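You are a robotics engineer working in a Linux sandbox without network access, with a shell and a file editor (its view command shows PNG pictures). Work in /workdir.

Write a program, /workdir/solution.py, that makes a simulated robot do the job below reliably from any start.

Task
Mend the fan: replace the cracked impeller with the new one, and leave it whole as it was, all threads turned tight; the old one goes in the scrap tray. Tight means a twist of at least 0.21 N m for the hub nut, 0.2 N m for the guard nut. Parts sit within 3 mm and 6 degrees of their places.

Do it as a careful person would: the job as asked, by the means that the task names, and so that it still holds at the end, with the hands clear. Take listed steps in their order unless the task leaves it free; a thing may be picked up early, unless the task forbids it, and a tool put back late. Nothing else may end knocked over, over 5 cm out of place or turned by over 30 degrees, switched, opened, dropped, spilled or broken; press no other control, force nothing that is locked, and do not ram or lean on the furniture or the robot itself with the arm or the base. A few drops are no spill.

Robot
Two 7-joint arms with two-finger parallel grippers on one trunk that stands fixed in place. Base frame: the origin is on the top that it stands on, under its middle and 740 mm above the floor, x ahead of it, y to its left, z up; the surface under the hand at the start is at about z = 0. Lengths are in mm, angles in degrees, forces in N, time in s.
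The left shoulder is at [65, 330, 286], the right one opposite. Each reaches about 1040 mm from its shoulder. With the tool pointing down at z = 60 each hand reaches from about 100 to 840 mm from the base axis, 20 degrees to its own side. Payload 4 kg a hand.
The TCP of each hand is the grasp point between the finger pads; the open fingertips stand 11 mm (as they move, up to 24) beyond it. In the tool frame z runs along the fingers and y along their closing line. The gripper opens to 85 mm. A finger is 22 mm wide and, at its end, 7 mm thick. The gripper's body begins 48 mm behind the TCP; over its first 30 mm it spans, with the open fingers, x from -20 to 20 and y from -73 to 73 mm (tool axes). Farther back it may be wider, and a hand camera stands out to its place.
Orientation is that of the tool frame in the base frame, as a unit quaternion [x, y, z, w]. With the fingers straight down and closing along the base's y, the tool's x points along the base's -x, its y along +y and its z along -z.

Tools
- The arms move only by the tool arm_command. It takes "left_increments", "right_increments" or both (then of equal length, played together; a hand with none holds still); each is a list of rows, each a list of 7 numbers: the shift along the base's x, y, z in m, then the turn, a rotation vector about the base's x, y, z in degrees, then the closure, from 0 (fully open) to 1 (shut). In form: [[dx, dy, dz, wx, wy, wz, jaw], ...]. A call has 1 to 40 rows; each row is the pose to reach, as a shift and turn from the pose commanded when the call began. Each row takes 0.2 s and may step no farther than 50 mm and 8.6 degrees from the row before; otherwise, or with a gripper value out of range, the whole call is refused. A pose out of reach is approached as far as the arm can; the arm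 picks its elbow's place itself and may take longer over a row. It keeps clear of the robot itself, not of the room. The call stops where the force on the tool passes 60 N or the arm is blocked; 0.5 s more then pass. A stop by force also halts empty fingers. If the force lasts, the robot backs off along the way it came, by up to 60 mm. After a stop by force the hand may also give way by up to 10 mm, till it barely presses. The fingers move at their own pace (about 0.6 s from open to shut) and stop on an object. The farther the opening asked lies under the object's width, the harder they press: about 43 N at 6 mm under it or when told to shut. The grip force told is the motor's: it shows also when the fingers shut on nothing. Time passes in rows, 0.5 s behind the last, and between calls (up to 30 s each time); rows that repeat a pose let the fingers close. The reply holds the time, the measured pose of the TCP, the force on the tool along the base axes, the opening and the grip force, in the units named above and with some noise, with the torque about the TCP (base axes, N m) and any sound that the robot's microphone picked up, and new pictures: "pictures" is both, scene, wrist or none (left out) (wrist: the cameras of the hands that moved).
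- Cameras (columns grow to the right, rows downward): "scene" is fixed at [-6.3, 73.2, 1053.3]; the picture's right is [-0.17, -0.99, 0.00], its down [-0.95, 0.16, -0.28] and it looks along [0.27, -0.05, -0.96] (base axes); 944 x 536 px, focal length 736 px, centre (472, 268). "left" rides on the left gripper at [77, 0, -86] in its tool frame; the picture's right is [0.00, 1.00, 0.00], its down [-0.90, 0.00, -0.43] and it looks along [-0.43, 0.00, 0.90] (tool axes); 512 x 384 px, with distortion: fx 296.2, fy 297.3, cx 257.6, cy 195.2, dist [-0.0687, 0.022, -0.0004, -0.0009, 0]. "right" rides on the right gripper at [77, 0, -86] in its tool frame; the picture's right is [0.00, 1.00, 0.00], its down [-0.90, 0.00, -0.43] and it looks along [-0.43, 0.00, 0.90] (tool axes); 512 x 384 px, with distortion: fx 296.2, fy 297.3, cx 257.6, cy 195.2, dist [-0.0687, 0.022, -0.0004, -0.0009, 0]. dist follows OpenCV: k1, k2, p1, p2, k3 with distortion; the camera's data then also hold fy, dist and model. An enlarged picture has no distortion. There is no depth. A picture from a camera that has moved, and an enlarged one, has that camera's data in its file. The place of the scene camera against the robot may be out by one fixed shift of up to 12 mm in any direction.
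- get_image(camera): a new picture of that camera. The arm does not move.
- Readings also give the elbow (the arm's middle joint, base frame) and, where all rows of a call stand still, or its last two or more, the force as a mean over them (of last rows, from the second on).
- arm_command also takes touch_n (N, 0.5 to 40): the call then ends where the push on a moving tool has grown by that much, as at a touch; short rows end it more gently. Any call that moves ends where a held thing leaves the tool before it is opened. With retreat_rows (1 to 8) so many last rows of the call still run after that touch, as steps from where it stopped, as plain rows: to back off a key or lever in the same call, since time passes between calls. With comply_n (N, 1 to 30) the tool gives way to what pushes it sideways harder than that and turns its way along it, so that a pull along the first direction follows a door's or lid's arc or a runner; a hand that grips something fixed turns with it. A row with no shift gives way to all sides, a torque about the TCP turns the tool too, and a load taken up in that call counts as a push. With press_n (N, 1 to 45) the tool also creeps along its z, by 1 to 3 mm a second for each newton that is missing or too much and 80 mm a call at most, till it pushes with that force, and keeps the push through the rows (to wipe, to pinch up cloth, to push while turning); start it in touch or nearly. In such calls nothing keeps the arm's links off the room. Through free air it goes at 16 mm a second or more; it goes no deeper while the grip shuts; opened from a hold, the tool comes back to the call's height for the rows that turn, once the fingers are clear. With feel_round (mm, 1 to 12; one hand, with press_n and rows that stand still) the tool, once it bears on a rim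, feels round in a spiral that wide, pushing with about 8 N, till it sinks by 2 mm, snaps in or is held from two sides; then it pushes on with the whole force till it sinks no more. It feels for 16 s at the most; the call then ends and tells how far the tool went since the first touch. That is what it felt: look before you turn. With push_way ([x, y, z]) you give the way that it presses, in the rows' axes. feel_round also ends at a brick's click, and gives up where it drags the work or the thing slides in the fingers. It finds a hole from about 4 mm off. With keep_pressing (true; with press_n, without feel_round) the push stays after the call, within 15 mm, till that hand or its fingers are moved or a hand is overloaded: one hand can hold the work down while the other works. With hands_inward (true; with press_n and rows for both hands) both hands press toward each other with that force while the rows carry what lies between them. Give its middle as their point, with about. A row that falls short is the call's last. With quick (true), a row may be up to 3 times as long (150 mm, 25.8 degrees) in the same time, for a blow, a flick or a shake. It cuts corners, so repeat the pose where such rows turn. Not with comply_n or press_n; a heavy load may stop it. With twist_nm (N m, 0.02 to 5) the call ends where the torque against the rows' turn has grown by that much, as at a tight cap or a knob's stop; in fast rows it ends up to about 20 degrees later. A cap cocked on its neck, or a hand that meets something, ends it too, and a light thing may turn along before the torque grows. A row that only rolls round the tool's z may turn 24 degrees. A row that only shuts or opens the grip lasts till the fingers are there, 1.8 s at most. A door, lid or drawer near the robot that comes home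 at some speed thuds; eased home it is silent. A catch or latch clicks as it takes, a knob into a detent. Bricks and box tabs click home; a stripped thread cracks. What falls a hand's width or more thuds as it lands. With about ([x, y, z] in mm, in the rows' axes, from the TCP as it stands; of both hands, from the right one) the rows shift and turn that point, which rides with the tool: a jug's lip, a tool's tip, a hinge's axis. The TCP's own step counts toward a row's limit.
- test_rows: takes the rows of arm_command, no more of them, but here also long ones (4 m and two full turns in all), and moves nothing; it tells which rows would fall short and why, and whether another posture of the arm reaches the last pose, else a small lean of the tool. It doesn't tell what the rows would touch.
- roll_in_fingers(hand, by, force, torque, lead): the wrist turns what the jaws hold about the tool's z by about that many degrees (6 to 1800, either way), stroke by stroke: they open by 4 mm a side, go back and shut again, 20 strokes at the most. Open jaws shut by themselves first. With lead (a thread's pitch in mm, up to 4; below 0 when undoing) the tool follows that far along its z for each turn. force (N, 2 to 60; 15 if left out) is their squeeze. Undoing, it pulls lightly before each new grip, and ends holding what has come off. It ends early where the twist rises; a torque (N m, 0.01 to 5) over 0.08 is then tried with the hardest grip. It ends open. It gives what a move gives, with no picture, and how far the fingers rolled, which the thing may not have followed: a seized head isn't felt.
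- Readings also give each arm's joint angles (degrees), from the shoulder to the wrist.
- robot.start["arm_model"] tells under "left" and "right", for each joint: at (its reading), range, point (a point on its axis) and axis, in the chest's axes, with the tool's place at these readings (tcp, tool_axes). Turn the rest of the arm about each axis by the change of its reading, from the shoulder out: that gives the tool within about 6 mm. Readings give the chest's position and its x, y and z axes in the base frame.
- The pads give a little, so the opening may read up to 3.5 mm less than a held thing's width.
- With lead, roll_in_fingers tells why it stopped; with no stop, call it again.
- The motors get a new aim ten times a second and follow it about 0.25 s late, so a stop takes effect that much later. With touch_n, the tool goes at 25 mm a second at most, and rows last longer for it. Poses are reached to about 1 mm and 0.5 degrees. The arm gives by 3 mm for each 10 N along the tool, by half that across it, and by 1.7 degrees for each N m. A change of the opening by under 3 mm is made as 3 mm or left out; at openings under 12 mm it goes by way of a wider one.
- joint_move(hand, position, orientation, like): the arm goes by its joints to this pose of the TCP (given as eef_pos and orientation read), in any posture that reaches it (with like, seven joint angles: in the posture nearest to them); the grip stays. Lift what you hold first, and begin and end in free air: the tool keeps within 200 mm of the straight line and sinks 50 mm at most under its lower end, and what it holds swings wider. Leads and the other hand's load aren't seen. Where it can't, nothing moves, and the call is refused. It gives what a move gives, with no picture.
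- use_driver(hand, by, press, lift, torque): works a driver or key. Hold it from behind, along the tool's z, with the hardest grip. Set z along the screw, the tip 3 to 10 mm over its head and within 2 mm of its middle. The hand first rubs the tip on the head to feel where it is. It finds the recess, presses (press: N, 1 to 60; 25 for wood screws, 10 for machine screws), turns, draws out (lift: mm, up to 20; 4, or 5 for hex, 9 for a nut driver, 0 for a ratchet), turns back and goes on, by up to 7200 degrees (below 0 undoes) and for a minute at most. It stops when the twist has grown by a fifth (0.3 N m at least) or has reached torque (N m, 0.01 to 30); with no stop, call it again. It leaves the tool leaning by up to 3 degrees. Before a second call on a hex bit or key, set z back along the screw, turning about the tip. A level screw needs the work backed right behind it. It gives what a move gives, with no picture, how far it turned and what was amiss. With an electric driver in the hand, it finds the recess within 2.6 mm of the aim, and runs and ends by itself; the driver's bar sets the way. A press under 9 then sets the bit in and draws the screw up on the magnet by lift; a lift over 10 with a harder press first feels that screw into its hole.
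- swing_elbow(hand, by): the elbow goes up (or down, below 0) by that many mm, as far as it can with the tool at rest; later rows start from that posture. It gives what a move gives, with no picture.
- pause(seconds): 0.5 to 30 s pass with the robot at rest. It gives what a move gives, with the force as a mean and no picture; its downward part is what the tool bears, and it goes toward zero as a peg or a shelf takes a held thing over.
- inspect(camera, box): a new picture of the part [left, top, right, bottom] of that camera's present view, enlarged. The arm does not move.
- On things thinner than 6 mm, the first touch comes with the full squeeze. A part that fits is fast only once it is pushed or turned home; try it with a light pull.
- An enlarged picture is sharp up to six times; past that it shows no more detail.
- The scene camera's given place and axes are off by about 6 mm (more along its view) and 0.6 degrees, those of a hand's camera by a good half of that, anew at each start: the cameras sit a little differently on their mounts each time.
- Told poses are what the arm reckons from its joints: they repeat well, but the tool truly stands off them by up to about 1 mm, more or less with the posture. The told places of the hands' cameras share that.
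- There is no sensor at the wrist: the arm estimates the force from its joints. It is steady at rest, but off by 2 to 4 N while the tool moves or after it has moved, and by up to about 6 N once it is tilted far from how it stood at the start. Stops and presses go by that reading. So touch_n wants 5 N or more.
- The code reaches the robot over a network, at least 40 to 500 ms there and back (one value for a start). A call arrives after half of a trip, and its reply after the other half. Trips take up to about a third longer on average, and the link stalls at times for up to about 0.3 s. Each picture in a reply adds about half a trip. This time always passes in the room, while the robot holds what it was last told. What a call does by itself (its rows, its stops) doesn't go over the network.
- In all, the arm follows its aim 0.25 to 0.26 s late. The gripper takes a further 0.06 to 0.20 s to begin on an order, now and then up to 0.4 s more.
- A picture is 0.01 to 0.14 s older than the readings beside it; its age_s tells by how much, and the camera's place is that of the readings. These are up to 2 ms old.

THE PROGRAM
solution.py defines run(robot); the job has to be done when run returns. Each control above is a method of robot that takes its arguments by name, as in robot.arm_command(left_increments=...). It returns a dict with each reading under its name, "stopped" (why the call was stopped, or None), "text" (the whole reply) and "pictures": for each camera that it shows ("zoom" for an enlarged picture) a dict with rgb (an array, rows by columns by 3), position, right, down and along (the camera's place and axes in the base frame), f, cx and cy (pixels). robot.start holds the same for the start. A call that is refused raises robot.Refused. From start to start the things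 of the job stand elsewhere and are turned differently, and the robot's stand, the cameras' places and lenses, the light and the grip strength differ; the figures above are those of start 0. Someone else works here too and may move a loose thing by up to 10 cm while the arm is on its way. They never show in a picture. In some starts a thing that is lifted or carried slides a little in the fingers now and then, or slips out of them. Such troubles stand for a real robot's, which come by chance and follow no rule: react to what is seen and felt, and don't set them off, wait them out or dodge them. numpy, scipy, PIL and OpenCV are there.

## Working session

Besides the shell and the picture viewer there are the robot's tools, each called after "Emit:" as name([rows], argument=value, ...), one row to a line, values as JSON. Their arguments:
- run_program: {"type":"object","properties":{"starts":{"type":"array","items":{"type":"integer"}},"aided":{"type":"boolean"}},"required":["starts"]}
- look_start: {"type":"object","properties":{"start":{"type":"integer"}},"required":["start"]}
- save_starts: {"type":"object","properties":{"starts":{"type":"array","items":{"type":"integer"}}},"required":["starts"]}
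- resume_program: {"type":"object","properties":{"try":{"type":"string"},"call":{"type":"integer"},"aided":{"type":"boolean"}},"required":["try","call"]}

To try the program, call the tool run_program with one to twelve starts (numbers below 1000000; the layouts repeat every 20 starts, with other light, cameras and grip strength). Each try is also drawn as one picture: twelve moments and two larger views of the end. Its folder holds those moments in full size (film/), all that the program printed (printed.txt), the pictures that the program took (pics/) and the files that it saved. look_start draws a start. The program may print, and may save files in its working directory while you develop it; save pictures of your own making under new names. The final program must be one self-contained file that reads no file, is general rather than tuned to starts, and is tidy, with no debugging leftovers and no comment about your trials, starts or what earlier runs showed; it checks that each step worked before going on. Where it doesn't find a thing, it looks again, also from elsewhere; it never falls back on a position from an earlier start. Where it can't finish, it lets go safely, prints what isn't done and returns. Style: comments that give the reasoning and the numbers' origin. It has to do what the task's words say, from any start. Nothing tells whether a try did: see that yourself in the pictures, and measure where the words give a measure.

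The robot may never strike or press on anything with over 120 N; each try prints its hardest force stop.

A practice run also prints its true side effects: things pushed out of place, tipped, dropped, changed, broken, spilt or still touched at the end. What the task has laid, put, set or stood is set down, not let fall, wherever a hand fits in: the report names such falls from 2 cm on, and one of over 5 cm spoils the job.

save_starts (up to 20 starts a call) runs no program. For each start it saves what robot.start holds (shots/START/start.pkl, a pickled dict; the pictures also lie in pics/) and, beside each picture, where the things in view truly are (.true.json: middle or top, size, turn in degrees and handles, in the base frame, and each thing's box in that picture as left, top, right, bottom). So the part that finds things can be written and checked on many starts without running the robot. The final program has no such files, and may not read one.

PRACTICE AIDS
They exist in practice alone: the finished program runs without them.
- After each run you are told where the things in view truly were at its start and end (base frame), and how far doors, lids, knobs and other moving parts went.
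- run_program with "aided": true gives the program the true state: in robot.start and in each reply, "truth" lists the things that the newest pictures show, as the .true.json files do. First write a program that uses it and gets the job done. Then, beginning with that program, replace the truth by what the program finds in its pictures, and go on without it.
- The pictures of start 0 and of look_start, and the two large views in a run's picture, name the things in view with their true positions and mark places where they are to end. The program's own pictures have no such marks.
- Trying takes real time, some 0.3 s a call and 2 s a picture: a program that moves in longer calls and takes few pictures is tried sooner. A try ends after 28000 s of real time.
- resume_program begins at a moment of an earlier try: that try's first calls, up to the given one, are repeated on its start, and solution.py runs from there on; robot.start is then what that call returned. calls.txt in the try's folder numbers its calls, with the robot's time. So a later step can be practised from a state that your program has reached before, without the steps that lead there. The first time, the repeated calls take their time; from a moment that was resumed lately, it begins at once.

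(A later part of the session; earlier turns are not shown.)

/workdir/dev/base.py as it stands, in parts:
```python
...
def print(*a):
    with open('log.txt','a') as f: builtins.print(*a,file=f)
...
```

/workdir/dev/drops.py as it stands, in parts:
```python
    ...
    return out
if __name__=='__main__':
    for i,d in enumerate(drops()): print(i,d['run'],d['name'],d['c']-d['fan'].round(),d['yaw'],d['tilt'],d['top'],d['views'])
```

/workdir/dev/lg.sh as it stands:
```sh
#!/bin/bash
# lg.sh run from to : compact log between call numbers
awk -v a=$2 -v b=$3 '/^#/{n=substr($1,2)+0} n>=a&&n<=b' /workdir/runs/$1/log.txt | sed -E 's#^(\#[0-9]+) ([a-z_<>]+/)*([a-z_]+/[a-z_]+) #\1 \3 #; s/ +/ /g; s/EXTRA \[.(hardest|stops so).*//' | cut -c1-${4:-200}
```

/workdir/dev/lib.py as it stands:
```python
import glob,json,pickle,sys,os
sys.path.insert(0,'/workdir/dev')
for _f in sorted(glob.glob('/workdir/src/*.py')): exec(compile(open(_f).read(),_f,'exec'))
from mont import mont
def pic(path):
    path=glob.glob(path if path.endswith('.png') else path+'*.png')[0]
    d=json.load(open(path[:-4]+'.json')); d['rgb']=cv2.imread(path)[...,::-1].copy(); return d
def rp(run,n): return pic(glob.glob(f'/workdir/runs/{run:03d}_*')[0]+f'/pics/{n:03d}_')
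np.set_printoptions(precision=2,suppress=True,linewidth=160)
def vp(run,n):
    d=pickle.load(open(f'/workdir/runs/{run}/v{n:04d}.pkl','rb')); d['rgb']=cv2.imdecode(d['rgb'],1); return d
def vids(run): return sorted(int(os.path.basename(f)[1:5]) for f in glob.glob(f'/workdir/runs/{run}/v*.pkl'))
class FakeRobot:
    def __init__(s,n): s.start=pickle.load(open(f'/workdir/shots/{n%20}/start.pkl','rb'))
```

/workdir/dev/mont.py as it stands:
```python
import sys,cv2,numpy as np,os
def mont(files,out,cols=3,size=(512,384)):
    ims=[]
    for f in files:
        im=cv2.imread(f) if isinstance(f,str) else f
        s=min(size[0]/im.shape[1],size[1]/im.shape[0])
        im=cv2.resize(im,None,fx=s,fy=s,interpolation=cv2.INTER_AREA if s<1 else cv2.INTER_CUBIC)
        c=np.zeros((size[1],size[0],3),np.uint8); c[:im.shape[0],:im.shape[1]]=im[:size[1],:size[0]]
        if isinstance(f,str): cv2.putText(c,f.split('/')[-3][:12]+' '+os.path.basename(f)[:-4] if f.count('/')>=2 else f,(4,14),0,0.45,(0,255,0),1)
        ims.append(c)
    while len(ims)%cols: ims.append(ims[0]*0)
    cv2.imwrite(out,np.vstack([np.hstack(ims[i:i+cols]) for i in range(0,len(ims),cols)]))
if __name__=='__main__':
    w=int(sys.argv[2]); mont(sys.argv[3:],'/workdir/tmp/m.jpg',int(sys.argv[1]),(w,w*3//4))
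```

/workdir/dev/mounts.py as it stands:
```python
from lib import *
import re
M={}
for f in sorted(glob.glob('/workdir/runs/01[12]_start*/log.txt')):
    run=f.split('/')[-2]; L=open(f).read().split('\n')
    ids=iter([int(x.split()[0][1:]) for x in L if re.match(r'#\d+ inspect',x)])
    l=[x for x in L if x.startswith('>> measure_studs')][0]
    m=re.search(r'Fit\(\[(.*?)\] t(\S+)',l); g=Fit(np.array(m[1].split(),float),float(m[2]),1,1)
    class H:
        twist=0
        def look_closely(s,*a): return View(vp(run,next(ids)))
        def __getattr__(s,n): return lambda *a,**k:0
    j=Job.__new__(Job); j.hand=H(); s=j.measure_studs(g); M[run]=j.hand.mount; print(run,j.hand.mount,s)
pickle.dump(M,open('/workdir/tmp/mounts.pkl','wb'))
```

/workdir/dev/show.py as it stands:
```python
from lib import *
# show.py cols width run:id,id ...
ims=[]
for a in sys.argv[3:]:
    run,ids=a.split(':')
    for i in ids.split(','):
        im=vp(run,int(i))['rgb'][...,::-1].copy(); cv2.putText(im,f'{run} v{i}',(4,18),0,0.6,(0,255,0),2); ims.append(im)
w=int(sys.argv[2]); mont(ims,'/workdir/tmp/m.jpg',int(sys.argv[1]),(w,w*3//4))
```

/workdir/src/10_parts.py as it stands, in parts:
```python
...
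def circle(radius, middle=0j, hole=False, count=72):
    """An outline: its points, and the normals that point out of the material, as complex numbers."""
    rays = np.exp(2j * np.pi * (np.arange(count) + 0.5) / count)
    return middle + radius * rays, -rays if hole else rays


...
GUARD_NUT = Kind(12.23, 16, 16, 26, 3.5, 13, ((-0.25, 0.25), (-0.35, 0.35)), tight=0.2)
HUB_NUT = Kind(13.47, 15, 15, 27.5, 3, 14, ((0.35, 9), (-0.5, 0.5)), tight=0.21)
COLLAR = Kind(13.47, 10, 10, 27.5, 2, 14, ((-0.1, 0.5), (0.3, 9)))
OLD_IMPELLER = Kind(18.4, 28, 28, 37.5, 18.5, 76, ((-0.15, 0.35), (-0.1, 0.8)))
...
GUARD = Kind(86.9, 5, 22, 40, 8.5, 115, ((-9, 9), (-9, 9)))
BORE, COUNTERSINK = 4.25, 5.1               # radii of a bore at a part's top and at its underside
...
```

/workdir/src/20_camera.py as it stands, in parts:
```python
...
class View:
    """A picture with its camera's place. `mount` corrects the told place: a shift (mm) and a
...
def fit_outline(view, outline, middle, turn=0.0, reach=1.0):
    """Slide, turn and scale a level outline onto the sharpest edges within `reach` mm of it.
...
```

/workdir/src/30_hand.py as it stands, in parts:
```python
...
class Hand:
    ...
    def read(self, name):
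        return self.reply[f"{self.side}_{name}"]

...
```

```bash
cd /workdir/dev; sed -i "s#01\[12\]_start#01[1-3]_start#" mounts.py; python3 mounts.py | tail -8; cat > t8.py <<'E'
from lib import *
import re
M=pickle.load(open('/workdir/tmp/mounts.pkl','rb'))
K={16:GUARD_NUT,15:HUB_NUT,10:COLLAR,28:replace(OLD_IMPELLER,tint=GUARD.tint)}
def cases(pat='013'):
    for run in sorted(M):
        if not run.startswith(pat): continue
        for l in open(f'/workdir/runs/{run}/log.txt'):
            m=re.match(r'  == find_round \[v(\d+), K(\d+), \[(.*?)\], (\d+)\] -> \[(Fit\(\[(.*?)\])?',l)
            if m and m[4]!='24': yield run,int(m[1]),K[int(m[2])],np.array(m[3].split(),float),int(m[4]),(np.array(m[6].split(),float) if m[6] else None)
if __name__=='__main__':
  R={}
  for run,n,kind,near,within,mid in cases():
    if mid is None: continue
    v=View(vp(run,n),M[run])
    a=fit_outline(v,circle(kind.radius),mid,reach=0.7); b=fit_outline(v,circle(BORE,hole=True),mid,reach=0.7)
    R.setdefault((kind.height,within,near[2]<40),[]).append((a.scale*kind.radius,a.share,b.scale*BORE,b.share))
  for k in sorted(R): print(k,len(R[k]),np.median(R[k],0),np.std(R[k],0),np.min(R[k],0))
E
python3 t8.py; python3 show.py 3 520 013_start17:462,471,403,449 013_start3:403 013_start15:403; ./lg.sh 013_start17 454 496 140
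```

```text
013_start0 [ 3.46  2.5  -7.13  0.39 -0.13  0.04] [array([324.63, -20.12, 105.  ]), array([324.59, 179.86, 105.  ])]
013_start11 [-1.99 -3.61 -3.29  0.16 -0.03 -0.06] [array([ 275.03, -170.22,  105.  ]), array([275.15,  29.82, 105.  ])]
013_start15 [ 2.89 -0.04 -2.56 -0.1  -0.23 -0.3 ] [array([ 325.42, -119.38,  105.  ]), array([325.14,  80.85, 105.  ])]
013_start17 [-1.89  1.64 -3.97 -0.49  0.16  0.14] [array([ 325.51, -169.97,  105.  ]), array([325.58,  30.17, 105.  ])]
013_start18 [ 0.49  1.35 -1.    0.01 -0.07  0.13] [array([325.1 , -69.97, 105.  ]), array([325.1 , 130.08, 105.  ])]
013_start2 [-1.91  0.38 -1.68 -0.37  0.15  0.29] [array([ 324.85, -119.65,  105.  ]), array([324.47,  80.44, 105.  ])]
013_start3 [-2.92  1.77 -4.01  0.03  0.29 -0.48] [array([ 324.58, -120.55,  105.  ]), array([324.97,  79.3 , 105.  ])]
013_start9 [-2.61  3.7   6.21 -0.44 -0.12 -0.05] [array([ 324.96, -419.91,  105.  ]), array([ 325.15, -220.08,  105.  ])]
(10, 8, np.False_) 8 [13.25  0.96  4.35  0.6 ] [0.03 0.06 0.16 0.06] [13.2   0.81  3.98  0.54]
(10, 10, np.False_) 10 [13.25  0.93  4.42  1.  ] [0.18 0.12 0.09 0.  ] [13.06  0.54  4.2   0.99]
(10, 15, np.False_) 8 [13.29  0.72  4.39  0.62] [0.05 0.08 0.13 0.06] [13.2   0.64  4.03  0.58]
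(10, 15, np.True_) 16 [13.23  0.99  4.37  1.  ] [0.03 0.1  0.05 0.01] [13.17  0.72  4.26  0.99]
(15, 8, np.False_) 8 [13.33  0.84  4.29  0.91] [0.02 0.04 0.02 0.01] [13.29  0.75  4.26  0.89]
(15, 10, np.False_) 10 [13.31  0.92  4.3   1.  ] [0.2  0.04 0.07 0.  ] [13.25  0.83  4.26  1.  ]
(15, 15, np.False_) 8 [13.25  0.82  4.29  0.9 ] [0.02 0.02 0.03 0.01] [13.23  0.78  4.22  0.88]
(15, 15, np.True_) 8 [13.22  0.88  4.28  1.  ] [0.04 0.04 0.02 0.  ] [13.19  0.78  4.24  1.  ]
(16, 8, np.False_) 16 [12.28  0.83  4.3   1.  ] [0.02 0.03 0.04 0.06] [12.2   0.76  4.14  0.79]
(16, 10, np.False_) 16 [12.27  0.94  4.29  1.  ] [0.15 0.02 0.05 0.  ] [12.15  0.89  4.24  1.  ]
(16, 15, np.False_) 16 [12.29  0.79  4.29  1.  ] [0.04 0.03 0.02 0.02] [12.2   0.74  4.24  0.9 ]
(16, 15, np.True_) 17 [12.3   0.88  4.27  1.  ] [0.03 0.03 0.03 0.  ] [12.25  0.81  4.2   1.  ]
(28, 8, np.False_) 8 [18.24  0.84  4.39  0.73] [0.05 0.05 0.09 0.07] [18.17  0.79  4.17  0.58]
(28, 10, np.False_) 8 [18.23  0.88  4.33  1.  ] [0.09 0.03 0.06 0.  ] [18.04  0.85  4.23  1.  ]
(28, 15, np.False_) 8 [18.25  0.87  4.28  0.66] [0.04 0.05 0.1  0.03] [18.17  0.82  4.17  0.61]
(28, 15, np.True_) 17 [18.3   0.81  4.34  1.  ] [0.06 0.06 0.05 0.  ] [18.19  0.71  4.22  1.  ]
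#454 inspect {'camera': 'right', 'box': [181, 143, 330, 256]}
 == shows_underside [v454, collar<LAID [ 325.8 -470.1 0. ]>] -> False
>> sight [, collar<LAID [ 325.8 -470.1 0. ]>, 15, v454]
 == find_round [v454, K10, [ 325.83 -470.14 10. ], 15] -> [Fit([ 325.69 -470.22 10. ] t-0.00 s0.984 sh0.62)]
 == sight [, collar<LAID [ 325.7 -470.2 0. ]>, 15, v454] -> True
#455 settle/move t753.1 p[326.2 -469.9 50.3] e[0.17 -0.19 152.23] F[1.0 0.4 -1.2] Tz 0.08 w42.0 g0.0 q[-22 28 7 132 -9 19 10] 
#456 settle/move t753.9 p[325.5 -470.3 50.6] e[0.17 0.28 152.23] F[1.2 0.0 -0.8] Tz -0.05 w42.0 g0.0 q[-22 27 7 133 -9 18 10] 
#457 lower/move t756.0 p[325.4 -469.9 25.6] e[0.19 0.17 152.23] F[1.1 1.0 -1.2] Tz 0.11 w42.0 g0.1 q[-23 32 5 134 -10 13 11] 
#458 shut_on/set_opening t757.8 p[325.6 -469.9 25.9] e[0.17 0.28 152.23] F[1.2 1.0 -0.9] Tz 0.1 w26.9 g44.7 q[-23 32 5 134 -10 13 11] 
 == grip [, collar<LAID [ 325.7 -470.2 0. ]>] -> True
>> slip_on [, -135.59]
>> travel [, [325.39 -70.06 125.9 ], -135.59, 0.00]
 == route [, [ 325.69 -470.22 25.26], [325.39 -70.06 125.9 ], 120.00] -> [ 345.55 -329.9 ]
#459 travel/move t759.8 p[325.3 -470.4 167.5] e[0.28 0.3 152.23] F[0.1 0.5 -1.4] Tz -0.27 w26.9 g44.8 q[-17 10 12 124 -2 44 3] 
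#460 travel/glide t763.0 p[325.1 -70.0 166.7] e[0.19 0.17 -135.23] F[1.0 1.9 -0.5] Tz -0.15 w26.9 g45.8 q[29 20 -18 112 8 48 -8] 
#461 travel/move t764.0 p[324.9 -69.2 125.8] e[0.24 0.27 -135.33] F[0.5 -0.3 -1.3] Tz 0.08 w26.9 g44.9 q[31 24 -17 115 11 41 -10] 
>> check_hold []
>> sight [, collar<LAID [325.2 -69. 99.9]>, 10]
#462 inspect {'camera': 'right', 'box': [168, 192, 344, 324]}
 TRUE clamp collar (325.0, -69.0, 100.0) -90.0 0
 == find_round [v462, K10, [325.22 -69.03 109.9 ], 10] -> [Fit([327.71 -66.67 109.9 ] t-0.00 s0.939 sh0.67)]
 == sight [, collar<LAID [324.4 -70.1 93.1]>, 10] -> True
 == check_hold [] -> True
#463 slip_on/roll t765.1 p[324.9 -69.4 126.2] e[0.24 0.27 -135.33] F[0.7 -0.1 -1.1] Tz 0.07 w26.9 g44.9 q[31 24 -17 115 11 41 -10] 
#464 settle/move t766.0 p[326.5 -69.6 122.7] e[-0.28 0.24 -135.84] F[1.9 0.4 -0.5] Tz 0.04 w26.9 g45.1 q[30 24 -17 115 10 40 -10] 
#465 settle/move t766.8 p[326.7 -69.3 122.7] e[-0.24 -0.27 -135.33] F[0.4 0.0 -0.6] Tz -0.05 w26.9 g45.2 q[30 25 -17 115 10 41 -10] 
#466 settle/move t767.7 p[326.0 -68.7 123.0] e[0.23 -0.34 -135.84] F[1.3 -0.8 1.0] Tz -0.11 w26.9 g44.9 q[31 25 -17 115 11 41 -11] 
#467 lower/move t769.0 p[326.9 -68.2 117.8] e[0.13 -0.3 -135.84] F[2.0 -0.4 0.4] Tz -0.01 w26.9 g45.2 q[31 25 -16 115 11 40 -11] STOP stoppe
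#468 lower/move t769.9 p[326.2 -69.1 117.6] e[0.17 0.42 -135.33] F[1.1 1.2 4.2] Tz -0.1 w26.9 g44.4 q[31 25 -17 116 11 39 -11] 
#469 lower/move t770.8 p[325.7 -70.1 116.4] e[0.19 0.17 -135.33] F[1.3 0.6 -0.4] Tz -0.05 w26.9 g44.3 q[31 25 -17 116 11 39 -11] 
#470 slip_on/move t771.6 p[325.7 -69.4 123.0] e[0.24 0.27 -135.33] F[1.0 0.2 -0.2] Tz -0.27 w26.9 g45.2 q[31 24 -17 115 11 40 -11] 
>> check_hold []
>> sight [, collar<LAID [325.2 -70.3 90.3]>, 10]
#471 inspect {'camera': 'right', 'box': [173, 188, 340, 314]}
 TRUE clamp collar (326.0, -69.0, 97.0) -90.0 0
 == find_round [v471, K10, [325.2 -70.27 100.28], 10] -> [Fit([325.56 -69.79 100.28] t0.00 s1.001 sh0.61)]
 == sight [, collar<LAID [325.6 -69.8 90.3]>, 10] -> True
 == check_hold [] -> True
#472 settle/move t772.7 p[327.1 -69.5 122.3] e[0.19 0.17 -135.84] F[0.6 0.5 -0.6] Tz -0.19 w26.9 g44.5 q[31 24 -17 115 11 40 -11] 
#473 lower/move t774.0 p[327.3 -69.7 117.7] e[0.19 0.17 -135.84] F[1.5 -0.4 0.7] Tz -0.05 w26.9 g44.7 q[31 25 -16 115 11 40 -11] STOP stoppe
#474 lower/move t775.0 p[327.4 -68.8 117.6] e[-0.19 -0.17 -135.33] F[1.2 -0.2 3.8] Tz -0.05 w26.9 g44.7 q[31 25 -17 115 11 40 -10] 
#475 lower/move t775.8 p[327.1 -69.0 117.6] e[-0.26 -0.02 -135.33] F[1.3 1.3 2.7] Tz 0.0 w26.9 g45.1 q[31 25 -17 115 11 40 -10] 
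#476 slip_on/move t776.6 p[326.5 -69.6 122.8] e[-0.15 -0.06 -135.33] F[0.6 0.9 -0.9] Tz -0.37 w26.9 g44.6 q[30 25 -17 115 10 41 -10] 
#477 settle/move t777.5 p[327.1 -68.7 122.2] e[-0.19 -0.17 -135.95] F[1.2 -0.1 -0.9] Tz -0.1 w26.9 g44.6 q[31 25 -17 115 10 41 -10] 
#478 settle/move t778.4 p[326.4 -67.9 123.1] e[0.32 -0.13 -135.33] F[0.7 -0.4 -1.4] Tz -0.1 w26.9 g44.7 q[31 25 -17 115 11 41 -11] 
#479 settle/move t779.2 p[326.3 -67.8 123.0] e[-0.34 0.39 -135.44] F[1.2 0.1 -0.4] Tz -0.12 w26.9 g44.9 q[30 24 -17 115 10 40 -10] 
#480 lower/move t780.6 p[325.8 -68.6 117.8] e[-0.23 0.34 -135.33] F[0.3 0.5 0.2] Tz 0.1 w26.9 g44.4 q[31 25 -17 116 11 39 -10] STOP stopped 
#481 lower/move t781.5 p[327.7 -67.9 117.5] e[-0.15 -0.06 -135.95] F[0.2 0.8 4.6] Tz 0.11 w26.9 g45.3 q[31 25 -17 115 11 40 -11] 
#482 lower/move t782.3 p[327.7 -67.8 117.5] e[-0.19 -0.17 -135.95] F[0.1 1.0 2.6] Tz 0.1 w26.9 g44.6 q[31 25 -17 115 11 40 -11] 
#483 slip_on/move t783.2 p[327.1 -68.5 122.1] e[-0.19 -0.17 -135.95] F[0.6 0.7 -0.8] Tz -0.23 w26.9 g44.5 q[31 25 -17 115 10 41 -10] 
#484 settle/move t784.0 p[325.0 -67.8 123.2] e[0.32 -0.13 -135.44] F[0.8 0.7 1.3] Tz -0.19 w26.9 g44.3 q[31 25 -17 115 11 41 -11] 
#485 settle/move t784.9 p[325.6 -68.3 122.9] e[-0.34 0.39 -135.44] F[1.0 1.9 -0.3] Tz -0.11 w26.9 g44.6 q[31 24 -17 115 10 40 -10] 
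#486 lower/move t786.2 p[325.5 -69.1 117.6] e[-0.23 0.34 -135.44] F[0.1 1.2 0.9] Tz -0.02 w26.9 g45.0 q[31 25 -17 116 11 39 -10] STOP stoppe
#487 lower/move t787.1 p[325.3 -68.9 117.4] e[0.02 -0.26 -135.95] F[2.0 -1.1 2.6] Tz -0.08 w26.9 g44.3 q[31 25 -16 115 11 40 -11] 
#488 lower/move t787.9 p[325.3 -68.6 117.6] e[-0.02 -0.36 -135.95] F[1.9 -2.8 1.0] Tz -0.07 w26.9 g45.0 q[31 25 -16 115 11 40 -11] 
#489 slip_on/move t788.8 p[325.1 -68.2 122.5] e[-0.19 -0.17 -135.84] F[1.2 0.7 -0.1] Tz -0.3 w26.9 g44.8 q[31 25 -17 115 10 41 -11] 
#490 settle/move t789.6 p[324.5 -69.6 123.1] e[0.32 -0.13 -135.44] F[0.2 0.4 -0.1] Tz -0.16 w26.9 g44.7 q[31 24 -17 115 11 41 -11] 
#491 lower/move t792.2 p[324.7 -69.4 93.2] e[0.32 -0.13 -135.44] F[1.4 -0.5 1.0] Tz 0.02 w26.9 g44.7 q[33 28 -15 117 13 36 -13] STOP stopped
#492 lower/move t793.1 p[324.8 -69.7 93.1] e[0.02 0.36 -135.69] F[0.2 -1.0 4.9] Tz 0.04 w26.9 g45.3 q[32 28 -15 118 12 35 -12] 
#493 lower/move t793.9 p[324.7 -69.7 93.1] e[-0.13 0.3 -135.7] F[0.4 -0.2 0.3] Tz 0.05 w26.9 g45.1 q[32 28 -15 117 12 35 -12] 
 == slip_on [, -135.59] -> True
>> let_go [, State.FITTED, [325.55 -69.9 62. ]]
#494 let_go/set_opening t795.0 p[324.7 -69.7 93.0] e[-0.13 0.3 -135.7] F[0.5 0.0 -0.1] Tz 0.04 w42.0 g0.1 q[32 28 -15 117 12 35 -12] 
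#495 let_go/move t796.3 p[324.2 -69.3 147.8] e[-0.13 0.3 -135.84] F[1.1 1.5 -1.3] Tz -0.26 w42.0 g0.1 q[30 21 -18 114 9 45 -9] 
>> sight [, collar<FITTED [325.5 -69.9 62. ]>, 8]
#496 inspect {'camera': 'right', 'box': [202, 153, 316, 239]}
 TRUE clamp collar (325.0, -69.0, 67.0) -91.0 0
 == find_round [v496, K10, [325.55 -69.9 72. ], 8] -> [Fit([325.26 -69.36 72. ] t-0.00 s0.986 sh0.72)]
 == sight [, collar<FITTED [325.3 -69.4 62. ]>, 8] -> True
>> put_on [, hub nut<LAID [ 385.5 -370. 0. ]>]
>> grip [, hub nut<LAID [ 385.5 -370. 0. ]>]
 == choose_grip [hub nut<LAID [ 385.5 -370. 0. ]>, , , None] -> [[ 385.48 -370.03 26.26], -187.01, 0.00, 27.50, 0.00]
>> travel [, [ 385.48 -370.03 81.26], -187.01, 0.00]
 == route [, [324.59 -69.49 147.6 ], [ 385.48 -370.03 81.26], 120.00] -> [ 355.04 -219.76]Traceback (most recent call last):
  File "/workdir/dev/show.py", line 7, in <module>
    im=vp(run,int(i))['rgb'][...,::-1].copy(); cv2.putText(im,f'{run} v{i}',(4,18),0,0.6,(0,255,0),2); ims.append(im)
       ~~^^^^^^^^^^^^
  File "/workdir/dev/lib.py", line 11, in vp
    d=pickle.load(open(f'/workdir/runs/{run}/v{n:04d}.pkl','rb')); d['rgb']=cv2.imdecode(d['rgb'],1); return d
                  ~~~~^^^^^^^^^^^^^^^^^^^^^^^^^^^^^^^^^^^^^^^^^^
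FileNotFoundError: [Errno 2] No such file or directory: '/workdir/runs/013_start3/v0403.pkl'
```

View /workdir/tmp/m.jpg

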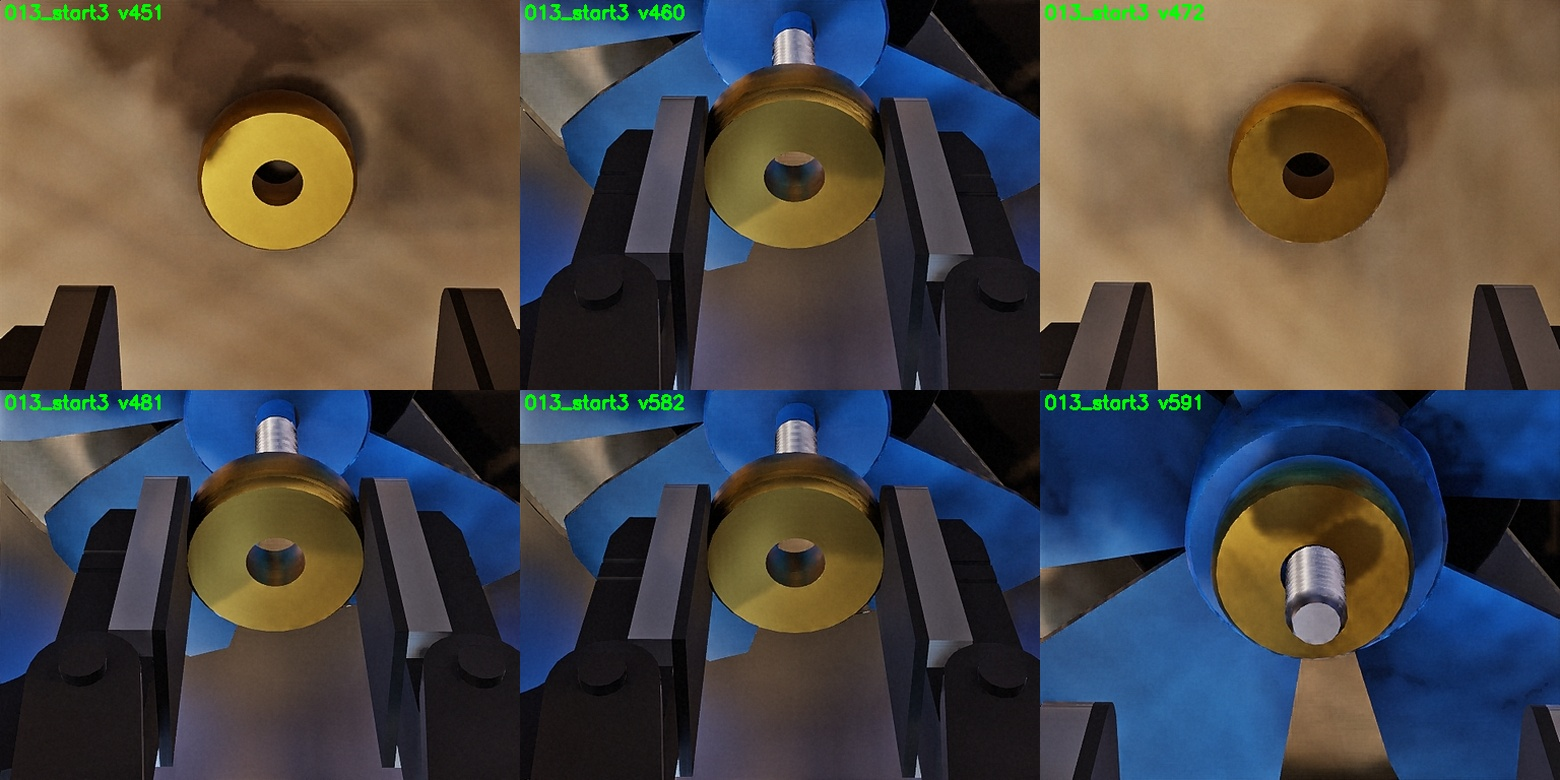

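```bash
cd /workdir; for s in 11 18 9; do echo; awk '/>> put_on \[, new/{p=1} />> slip_on/{p=0} p' runs/013_start$s/log.txt | grep -E "TRUE new|== (find_round|likely|fit_pose|choose|grip)|^>> (put_on|take_off|search)|lower|shut_on" | sed -E 's#^(\#[0-9]+) ([a-z_<>]+/)*([a-z_]+/[a-z_]+) #\1 \3 #; s/ +/ /g' | cut -c1-230; grep "== spot_new" runs/013_start$s/log.txt | cut -c1-150; done
```

```text
>> put_on [, new impeller<LAID [ 278.1 -352.2 0. ]>]
 == choose_grip [new impeller<LAID [ 278.1 -352.2 0. ]>, , , None] -> [[ 280.54 -352.45 41.99], -185.81, -7.50, 37.50, -7.50]
 == find_round [v424, K28, [ 278.09 -352.2 28. ], 15] -> []
 == grip [, new impeller<ASTRAY [ 278.1 -352.2 0. ]>] -> False
>> search [, new impeller<ASTRAY [ 278.1 -352.2 0. ]>]
 == likely_places [, new impeller<ASTRAY [ 278.1 -352.2 0. ]>, [ 278.09 -352.2 0. ]] -> [v428, [[ 255.69 -258.3 12. ], [ 258.14 -333.7 108. ], [ 491.54 -234.88 108. ]]]
 == fit_pose [v428, [v439, v441, v443, v445, v447], K28, [ 255.69 -258.3 12. ]] -> [0.97, [ 279.76 -265.78 10.28], [-0.91 0.37 0.18]]
>> take_off [, new impeller<FOUND [ 279.8 -265.8 10.3][-0.91 0.37 0.18]>]
 == choose_grip [new impeller<FOUND [ 279.8 -265.8 10.3][-0.91 0.37 0.18]>, , , None] -> [[ 244.85 -244.18 20.29], -223.72, 55.00, 37.50, -24.11]
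#454 lower/move t817.4 p[244.9 -244.6 75.4] e[-0.0 55.06 136.3] F[1.1 -0.5 2.1] Tz -0.22 w51.3 g0.0 q[137 82 77 143 -44 40 -68] 
#457 lower/move t821.8 p[245.5 -244.2 36.3] e[0.06 54.97 136.33] F[-0.4 -2.6 2.1] Tz 0.24 w51.3 g0.4 q[137 88 71 141 -54 41 -66] STOP stopped in row 12 (right hand): the force on the tool changed by as much as was asked; the comma
#458 lower/move t822.7 p[245.0 -244.0 36.1] e[0.18 55.21 136.52] F[0.9 -3.1 8.6] Tz 0.26 w51.3 g0.1 q[137 89 71 141 -53 41 -66] 
#459 lower/move t823.6 p[245.0 -244.0 36.1] e[0.25 55.12 136.55] F[-0.2 -2.4 5.7] Tz 0.27 w51.3 g0.1 q[137 89 71 141 -53 41 -66] 
 == grip [, new impeller<ASTRAY [ 279.8 -265.8 10.3][-0.91 0.37 0.18]>] -> False
>> search [, new impeller<ASTRAY [ 279.8 -265.8 10.3][-0.91 0.37 0.18]>]
 TRUE new impeller (234.0, -296.0, 14.0) 91.0 0
 == likely_places [, new impeller<ASTRAY [ 279.8 -265.8 10.3][-0.91 0.37 0.18]>, [ 279.76 -265.78 0. ]] -> [v463, [[ 230.84 -300.35 12. ], [ 271.92 -258.17 108. ], [ 216.44 -264.35 12. ]]]
 == fit_pose [v463, [v474, v476, v478, v480, v482], K28, [ 230.84 -300.35 12. ]] -> [1.01, [ 234.36 -299.08 -1.59], [-0.01 0.01 1. ]]
>> put_on [, new impeller<LAID [ 234.3 -298.9 0. ]>]
 == choose_grip [new impeller<LAID [ 234.3 -298.9 0. ]>, , , None] -> [[ 239.45 -297.95 42.84], -169.89, -15.00, 37.50, -15.00]
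 == find_round [v486, K28, [ 234.29 -298.88 28. ], 15] -> [Fit([ 233.86 -298.83 28. ] t0.00 s0.993 sh0.97)]
#489 lower/move t890.9 p[239.9 -297.9 42.5] e[-0.05 -15.1 -170.04] F[1.1 0.5 1.0] Tz 0.07 w51.3 g0.1 q[11 29 2 140 -2 25 3] 
#490 shut_on/set_opening t892.9 p[239.8 -298.1 42.7] e[0.02 -15.12 -169.7] F[0.7 0.1 0.6] Tz 0.08 w37.3 g38.6 q[11 29 2 140 -2 25 3] 
 == grip [, new impeller<LAID [ 233.9 -298.8 0. ]>] -> True
  == spot_new_impeller [v26, [275.09 -70.2    0.  ], 550] -> [0.59, [ 290.09 -358.2     0.  ]]
  == spot_new_impeller [v28, [275.09 -70.2    0.  ], 550] -> [0.30, [ 287.09 -355.2     0.  ]]
  == spot_new_impeller [v30, [275.09 -70.2    0.  ], 550] -> [0.06, [ 704.09 -130.2     0.  ]]
  == spot_new_impeller [v31, [275.09 -70.2    0.  ], 550] -> [0.66, [ 278.09 -352.2     0.  ]]
  == spot_new_impeller [vNone, [275.09 -70.2    0.  ], 550] -> [0.66, [ 278.09 -352.2     0.  ]]

>> put_on [, new impeller<LAID [ 349.1 -233.9 0. ]>]
 == choose_grip [new impeller<LAID [ 349.1 -233.9 0. ]>, , , None] -> [[ 349.1 -233.94 40.75], -161.61, 0.00, 37.50, 0.00]
 == find_round [v433, K28, [ 349.1 -233.94 28. ], 15] -> []
 == grip [, new impeller<ASTRAY [ 349.1 -233.9 0. ]>] -> False
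>> search [, new impeller<ASTRAY [ 349.1 -233.9 0. ]>]
 == likely_places [, new impeller<ASTRAY [ 349.1 -233.9 0. ]>, [ 349.1 -233.94 0. ]] -> [v437, [[ 327.6 -230.97 12. ], [ 549.61 -201.34 12. ], [ 600.01 -198.94 12. ]]]
 == fit_pose [v437, [v448, v450, v452, v454, v456], K28, [ 327.6 -230.97 12. ]] -> [1.01, [ 325.62 -231.41 0.27], [ 0.12 -0. 0.99]]
>> take_off [, new impeller<FOUND [ 325.6 -231.4 0.3][ 0.12 -0. 0.99]>]
 == choose_grip [new impeller<FOUND [ 325.6 -231.4 0.3][ 0.12 -0. 0.99]>, , , None] -> [[ 328.43 -231.44 42.15], -179.63, 0.00, 37.50, 6.94]
#459 lower/move t807.8 p[329.0 -231.5 97.3] e[0.23 -0.12 -179.66] F[-1.4 -1.9 2.3] Tz -0.19 w51.1 g0.0 q[19 19 -1 132 1 28 -20] 
#464 lower/move t814.4 p[327.4 -231.6 41.3] e[-0.23 0.12 -179.66] F[-1.4 -0.3 2.2] Tz -0.05 w51.1 g0.1 q[19 28 0 136 0 14 -20] 
#465 shut_on/set_opening t816.2 p[327.5 -231.5 41.6] e[-0.23 0.23 -179.66] F[-1.2 -0.2 2.2] Tz -0.07 w37.6 g51.1 q[19 28 0 136 0 14 -20] 
 == grip [, new impeller<FOUND [ 325.6 -231.4 0.3][ 0.12 -0. 0.99]>] -> True
#469 lower/move t823.0 p[342.0 -230.4 41.5] e[-0.23 6.9 -160.86] F[1.0 -0.9 1.4] Tz -0.2 w37.6 g50.0 q[17 28 -1 140 7 4 -7] STOP stopped in row 12 (right hand): the force on the tool changed by as much as was asked; the commanded 
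#470 lower/move t823.9 p[341.8 -231.2 41.4] e[-0.45 6.94 -160.76] F[-0.5 0.8 6.1] Tz -0.19 w37.6 g50.0 q[16 28 -2 140 7 4 -6] 
#471 lower/move t824.8 p[341.7 -231.3 41.5] e[-0.23 6.9 -160.86] F[-0.4 -0.3 1.4] Tz -0.18 w37.6 g50.0 q[17 28 -1 140 7 4 -7] 
>> put_on [, new impeller<LAID [ 344.6 -230.1 0. ]>]
 == choose_grip [new impeller<LAID [ 344.6 -230.1 0. ]>, , , None] -> [[ 344.57 -230.13 40.75], -160.65, 0.00, 37.50, 0.00]
 TRUE new impeller (343.0, -229.0, 14.0) 145.0 0
 == find_round [v476, K28, [ 344.57 -230.13 28. ], 15] -> [Fit([ 344.92 -230.21 28. ] t0.00 s0.994 sh0.74)]
#480 lower/move t834.3 p[344.7 -230.3 40.9] e[-0.34 0.06 -160.42] F[0.0 0.3 1.0] Tz -0.18 w51.7 g0.1 q[15 30 -4 133 6 17 -6] 
#481 shut_on/set_opening t835.6 p[344.6 -230.4 40.8] e[-0.34 0.06 -160.42] F[0.1 0.1 1.3] Tz -0.19 w37.6 g50.7 q[15 30 -4 133 6 17 -6] 
 == grip [, new impeller<LAID [ 344.9 -230.2 0. ]>] -> True
  == spot_new_impeller [v26, [325.1   30.06   0.  ], 550] -> [0.55, [ 328.1  -233.94    0.  ]]
  == spot_new_impeller [v28, [325.1   30.06   0.  ], 550] -> [0.53, [ 328.1  -233.94    0.  ]]
  == spot_new_impeller [v30, [325.1   30.06   0.  ], 550] -> [0.00, [-334.9  -629.94    0.  ]]
  == spot_new_impeller [v31, [325.1   30.06   0.  ], 550] -> [0.68, [ 349.1  -233.94    0.  ]]
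  == spot_new_impeller [vNone, [325.1   30.06   0.  ], 550] -> [0.67, [ 349.1  -233.94    0.  ]]

>> put_on [, new impeller<LAID [ 151.1 -581. 0. ]>]
 == choose_grip [new impeller<LAID [ 151.1 -581. 0. ]>, , , None] -> [[ 151.06 -580.99 40.75], -220.05, 0.00, 37.50, 0.00]
 == find_round [v430, K28, [ 151.06 -580.99 28. ], 15] -> [Fit([ 157.44 -587.3 28. ] t-0.00 s0.995 sh0.67)]
#433 lower/move t683.7 p[157.7 -587.7 40.6] e[0.03 0.25 139.87] F[2.1 -0.5 0.6] Tz 0.01 w51.1 g0.0 q[-68 28 1 137 -3 13 32] 
#434 shut_on/set_opening t684.8 p[157.7 -587.9 40.8] e[0.03 0.25 139.87] F[2.1 -0.5 0.5] Tz 0.01 w0.0 g38.5 q[-68 28 1 137 -3 13 32] 
 == grip [, new impeller<ASTRAY [ 157.4 -587.3 0. ]>] -> False
>> search [, new impeller<ASTRAY [ 157.4 -587.3 0. ]>]
 TRUE new impeller (144.0, -520.0, 14.0) -40.0 0
 == likely_places [, new impeller<ASTRAY [ 157.4 -587.3 0. ]>, [ 157.44 -587.3 0. ]] -> [v439, [[ 142.13 -515.81 12. ], [ 111.96 -542.33 62. ], [ 311.81 -324.8 62. ]]]
 == fit_pose [v439, [v450, v452, v454, v456, v458], K28, [ 142.13 -515.81 12. ]] -> [1.00, [ 142.25 -517.98 0.44], [ 0.02 -0.01 1. ]]
>> put_on [, new impeller<LAID [ 142.6 -518.1 0. ]>]
 == choose_grip [new impeller<LAID [ 142.6 -518.1 0. ]>, , , None] -> [[ 144.96 -521.71 42.6 ], -236.29, -12.50, 37.50, -12.50]
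 == find_round [v462, K28, [ 142.58 -518.14 28. ], 15] -> [Fit([ 142.25 -518.54 28. ] t-0.00 s0.993 sh0.63)]
#465 lower/move t726.7 p[145.1 -521.8 42.2] e[-0.08 -12.27 123.73] F[0.8 -0.6 -0.5] Tz 0.14 w51.1 g0.2 q[-60 29 4 138 -1 24 10] 
#466 shut_on/set_opening t727.9 p[144.7 -522.4 42.2] e[-0.13 -12.17 123.74] F[0.9 -0.4 -0.5] Tz 0.18 w36.8 g47.8 q[-60 29 4 138 -1 24 10] 
 == grip [, new impeller<LAID [ 142.3 -518.5 0. ]>] -> True
  == spot_new_impeller [v26, [ 325.06 -319.99    0.  ], 550] -> [0.57, [ 160.06 -592.99    0.  ]]
  == spot_new_impeller [v28, [ 325.06 -319.99    0.  ], 550] -> [0.18, [ 157.06 -586.99    0.  ]]
  == spot_new_impeller [v30, [ 325.06 -319.99    0.  ], 550] -> [0.00, [-61.94 -25.99   0.  ]]
  == spot_new_impeller [v31, [ 325.06 -319.99    0.  ], 550] -> [0.66, [ 151.06 -580.99    0.  ]]
  == spot_new_impeller [vNone, [ 325.06 -319.99    0.  ], 550] -> [0.66, [ 151.06 -580.99    0.  ]]
```

```bash
cd /workdir; dev/lg.sh 013_start11 446 464 150 | grep "^#"; for s in 0 2 3 9 11 15 17 18; do python3 - <<E
import re,numpy as np
q=np.array([[int(x) for x in m.split()] for m in re.findall(r' q\[(.*?)\]',open('/workdir/runs/013_start$s/log.txt').read())])
a=np.radians(q); ey=-330+421*np.sin(a[:,1])*np.sin(a[:,0]); ex=65+421*np.sin(a[:,1])*np.cos(a[:,0]); ez=286+421*np.cos(a[:,1])
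print($s,q.min(0),q.max(0),'elbow x',ex[3:].min().round(),ex[3:].max().round(),'y',ey[3:].min().round(),ey[3:].max().round(),'z',ez.min().round())
E
done; dev/lg.sh 013_start0 1 32 150 | grep -E "^#|REF" | grep -v inspect
```

```text
#446 look_down/swing t790.9 p[310.0 -390.6 410.1] e[-0.26 25.33 166.29] F[-1.4 -1.0 0.5] Tz -0.02 w85.1 g0.1 q[-37 -27 -9 111 -11 71 15] 
#447 inspect {'camera': 'right', 'box': [141, 226, 239, 300]}
#448 travel/glide t795.1 p[244.0 -244.9 166.4] e[0.28 30.36 136.14] F[-0.9 -1.3 0.8] Tz -0.06 w85.1 g0.1 q[-51 -51 -71 141 -30 46 -43] 
#449 travel/glide t796.7 p[244.9 -245.0 166.7] e[0.14 55.26 136.21] F[0.2 -1.1 0.5] Tz -0.04 w85.1 g0.0 q[-42 -79 -79 139 -30 50 -58] 
#450 travel/move t797.8 p[244.4 -244.1 196.5] e[0.21 54.89 136.29] F[0.0 -0.8 0.6] Tz -0.16 w85.1 g0.2 q[-41 -76 -74 137 -25 53 -57] 
#451 travel/swing t808.0 p[244.2 -244.1 196.5] e[0.08 54.8 136.27] F[0.1 -0.4 1.6] Tz -0.17 w85.1 g0.0 q[131 32 58 140 27 51 -137] 
#452 travel/move t809.4 p[244.4 -244.4 139.9] e[0.14 54.99 136.26] F[1.1 -1.8 1.7] Tz -0.03 w85.1 g0.1 q[125 44 51 142 21 38 -139] 
#453 grip/set_opening t810.7 p[244.4 -244.4 140.2] e[0.08 54.8 136.27] F[1.2 -1.7 1.6] Tz -0.03 w51.3 g0.1 q[125 44 51 142 21 38 -139] 
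#454 lower/move t817.4 p[244.9 -244.6 75.4] e[-0.0 55.06 136.3] F[1.1 -0.5 2.1] Tz -0.22 w51.3 g0.0 q[137 82 77 143 -44 40 -68] 
#455 inspect {'camera': 'right', 'box': [170, 218, 346, 351]}
#456 settle/move t818.6 p[244.9 -244.4 75.3] e[0.23 55.01 136.42] F[1.0 -0.5 2.0] Tz -0.21 w51.3 g0.1 q[137 82 77 143 -44 40 -68] 
#457 lower/move t821.8 p[245.5 -244.2 36.3] e[0.06 54.97 136.33] F[-0.4 -2.6 2.1] Tz 0.24 w51.3 g0.4 q[137 88 71 141 -54 41 -66] STOP stopped in row 1
#458 lower/move t822.7 p[245.0 -244.0 36.1] e[0.18 55.21 136.52] F[0.9 -3.1 8.6] Tz 0.26 w51.3 g0.1 q[137 89 71 141 -53 41 -66] 
#459 lower/move t823.6 p[245.0 -244.0 36.1] e[0.25 55.12 136.55] F[-0.2 -2.4 5.7] Tz 0.27 w51.3 g0.1 q[137 89 71 141 -53 41 -66] 
#460 look_down/move t827.4 p[244.3 -244.2 410.2] e[-0.09 54.77 136.18] F[-0.2 -1.1 0.7] Tz -0.14 w51.3 g0.1 q[147 58 134 117 3 72 -53] 
#461 look_down/set_opening t828.7 p[244.1 -243.8 410.2] e[0.01 54.9 136.24] F[-0.5 -1.0 1.2] Tz -0.15 w85.1 g0.0 q[147 58 134 117 3 72 -53] 
#462 look_down/swing t837.0 p[304.2 -257.8 409.7] e[0.07 25.31 -163.96] F[-1.1 -1.0 1.8] Tz 0.06 w85.1 g0.0 q[-2 -27 -8 111 -8 70 12] 
#463 get_image {'camera': 'right'}
#464 inspect {'camera': 'right', 'box': [0, 0, 199, 149]}
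0 [ -47  -27  -55    2  -37   11 -135] [ 90  65  66 139  46 117 156] elbow x -88.0 357.0 y -486.0 33.0 z 464.0
2 [ -62  -28  -74   11  -29   10 -145] [ 84  55  56 142  52 117 149] elbow x -89.0 383.0 y -445.0 -13.0 z 527.0
3 [ -61  -12  -68    7  -32   12 -139] [ 87  68  58 139  46 118 150] elbow x 34.0 372.0 y -441.0 -10.0 z 444.0
9 [ -79  -28  -73   44  -41   13 -144] [ 73  45  68 138  40 104 140] elbow x -104.0 306.0 y -580.0 -121.0 z 584.0
11 [ -56  -79  -89    8  -54   14 -139] [147  89 134 143  54 118 142] elbow x -243.0 378.0 y -494.0 -26.0 z 293.0
15 [ -28   -9  -67    7  -29   11 -141] [ 81  58  57 140  48 117 149] elbow x 45.0 368.0 y -420.0 -24.0 z 509.0
17 [ -53  -17  -71   16  -30   13 -131] [ 82  52  63 139  44 117 148] elbow x 19.0 340.0 y -444.0 -45.0 z 545.0
18 [ -59  -28  -60    2  -30    4 -139] [ 83  65  49 140  47 117 156] elbow x -133.0 377.0 y -491.0 35.0 z 464.0
#1 park/move t1.6 p[354.4 293.1 410.5] e[0.0 -0.11 0.0] F[-1.1 1.2 0.2] Tz -0.13 w85.1 g0.1 q[90 -14 66 91 12 94 156] 
#2 park/swing t9.3 p[169.9 630.2 440.0] e[0.21 0.1 129.95] F[-2.1 -1.2 0.9] Tz -0.13 w85.1 g0.0 q[-47 0 23 81 0 98 120] 
#3 look_down/move t10.1 p[368.7 -74.6 409.8] e[0.0 0.0 0.0] F[-1.8 0.6 -1.1] Tz -0.31 w85.1 g0.0 q[37 12 -2 74 0 94 140] 
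#4 look_down/swing t17.9 p[300.9 51.1 410.0] e[0.17 25.64 -122.21] F[0.1 1.4 -0.7] Tz -0.25 w85.1 g0.3 q[53 0 -3 92 0 61 0] 
#5 get_image {'camera': 'right'}
#6 measure_studs/glide t20.5 p[322.1 81.3 409.7] e[0.11 0.23 179.77] F[-2.3 0.0 0.4] Tz -0.26 w85.1 g0.1 q[60 24 5 55 -2 99 -56] 
#7 measure_studs/move t22.6 p[321.2 81.5 224.5] e[0.11 0.23 -180.0] F[0.4 1.1 0.4] Tz -0.19 w85.1 g0.0 q[60 28 3 85 -1 66 -56] 
#10 measure_studs/glide t24.7 p[323.0 180.9 179.9] e[-0.04 0.11 142.55] F[-2.0 1.6 1.0] Tz -0.17 w85.1 g0.0 q[69 41 12 69 -8 70 -94] 
#11 measure_studs/roll t25.5 p[322.9 180.2 180.0] e[0.0 0.0 142.66] F[-2.0 1.7 1.4] Tz -0.2 w85.1 g0.1 q[68 41 12 69 -8 69 -94] 
#13 measure_studs/roll t27.8 p[323.0 180.6 180.1] e[0.0 0.0 -117.07] F[-1.2 1.8 0.1] Tz -0.13 w85.1 g0.1 q[56 42 -12 68 8 69 -5] 
#15 measure_studs/roll t30.1 p[323.5 180.5 179.8] e[-0.1 -0.13 -17.14] F[-2.2 -0.3 -0.1] Tz -0.2 w85.1 g0.1 q[45 46 -35 67 26 73 82] 
#17 measure_studs/glide t32.1 p[323.4 -16.0 180.0] e[0.44 0.12 -30.27] F[1.2 3.2 0.8] Tz -0.2 w85.1 g0.0 q[23 26 -36 103 18 55 81] 
#18 measure_studs/roll t32.9 p[323.5 -16.0 179.6] e[0.22 0.06 -30.13] F[0.9 2.6 0.5] Tz -0.16 w85.1 g0.1 q[23 26 -36 103 18 55 81] 
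#20 measure_studs/roll t35.2 p[323.6 -15.5 180.0] e[0.05 0.1 -130.35] F[-1.1 0.5 -1.3] Tz -0.23 w85.1 g0.1 q[41 22 -11 104 5 53 -5] 
#22 measure_studs/roll t37.5 p[323.4 -15.5 179.9] e[-0.21 -0.1 130.1] F[-0.5 1.4 0.2] Tz -0.23 w85.1 g0.0 q[57 21 10 105 -5 53 -94] 
#24 look_down/move t40.4 p[322.9 -16.2 410.4] e[-0.31 -0.14 130.2] F[-1.4 -0.6 0.9] Tz -0.25 w85.1 g0.0 q[57 12 11 73 -2 94 -97] 
#25 look_down/swing t42.7 p[355.6 -186.8 410.7] e[-0.13 25.24 89.81] F[-0.6 1.5 -0.7] Tz -0.09 w85.1 g0.0 q[52 12 12 79 17 104 -127] 
#26 get_image {'camera': 'right'}
REFUSED joint_move it found no way there; nothing moved
#27 look_down/glide t46.1 p[295.9 48.1 408.9] e[0.11 25.38 105.27] F[-1.8 1.0 1.7] Tz -0.12 w85.1 g0.1 q[83 35 36 47 0 117 -123] 
#28 get_image {'camera': 'right'}
#29 look_down/swing t55.1 p[353.8 225.5 410.2] e[-0.16 25.5 -89.95] F[-0.8 2.9 -1.6] Tz -0.45 w85.1 g0.1 q[57 28 4 54 -17 76 37] 
#30 get_image {'camera': 'right'}
#31 get_image {'camera': 'scene'}
#32 travel/glide t60.6 p[324.7 -20.4 186.3] e[-0.15 -0.06 -130.46] F[-1.0 1.2 1.8] Tz -0.15 w85.1 g0.0 q[61 21 16 104 -7 55 7] 
```

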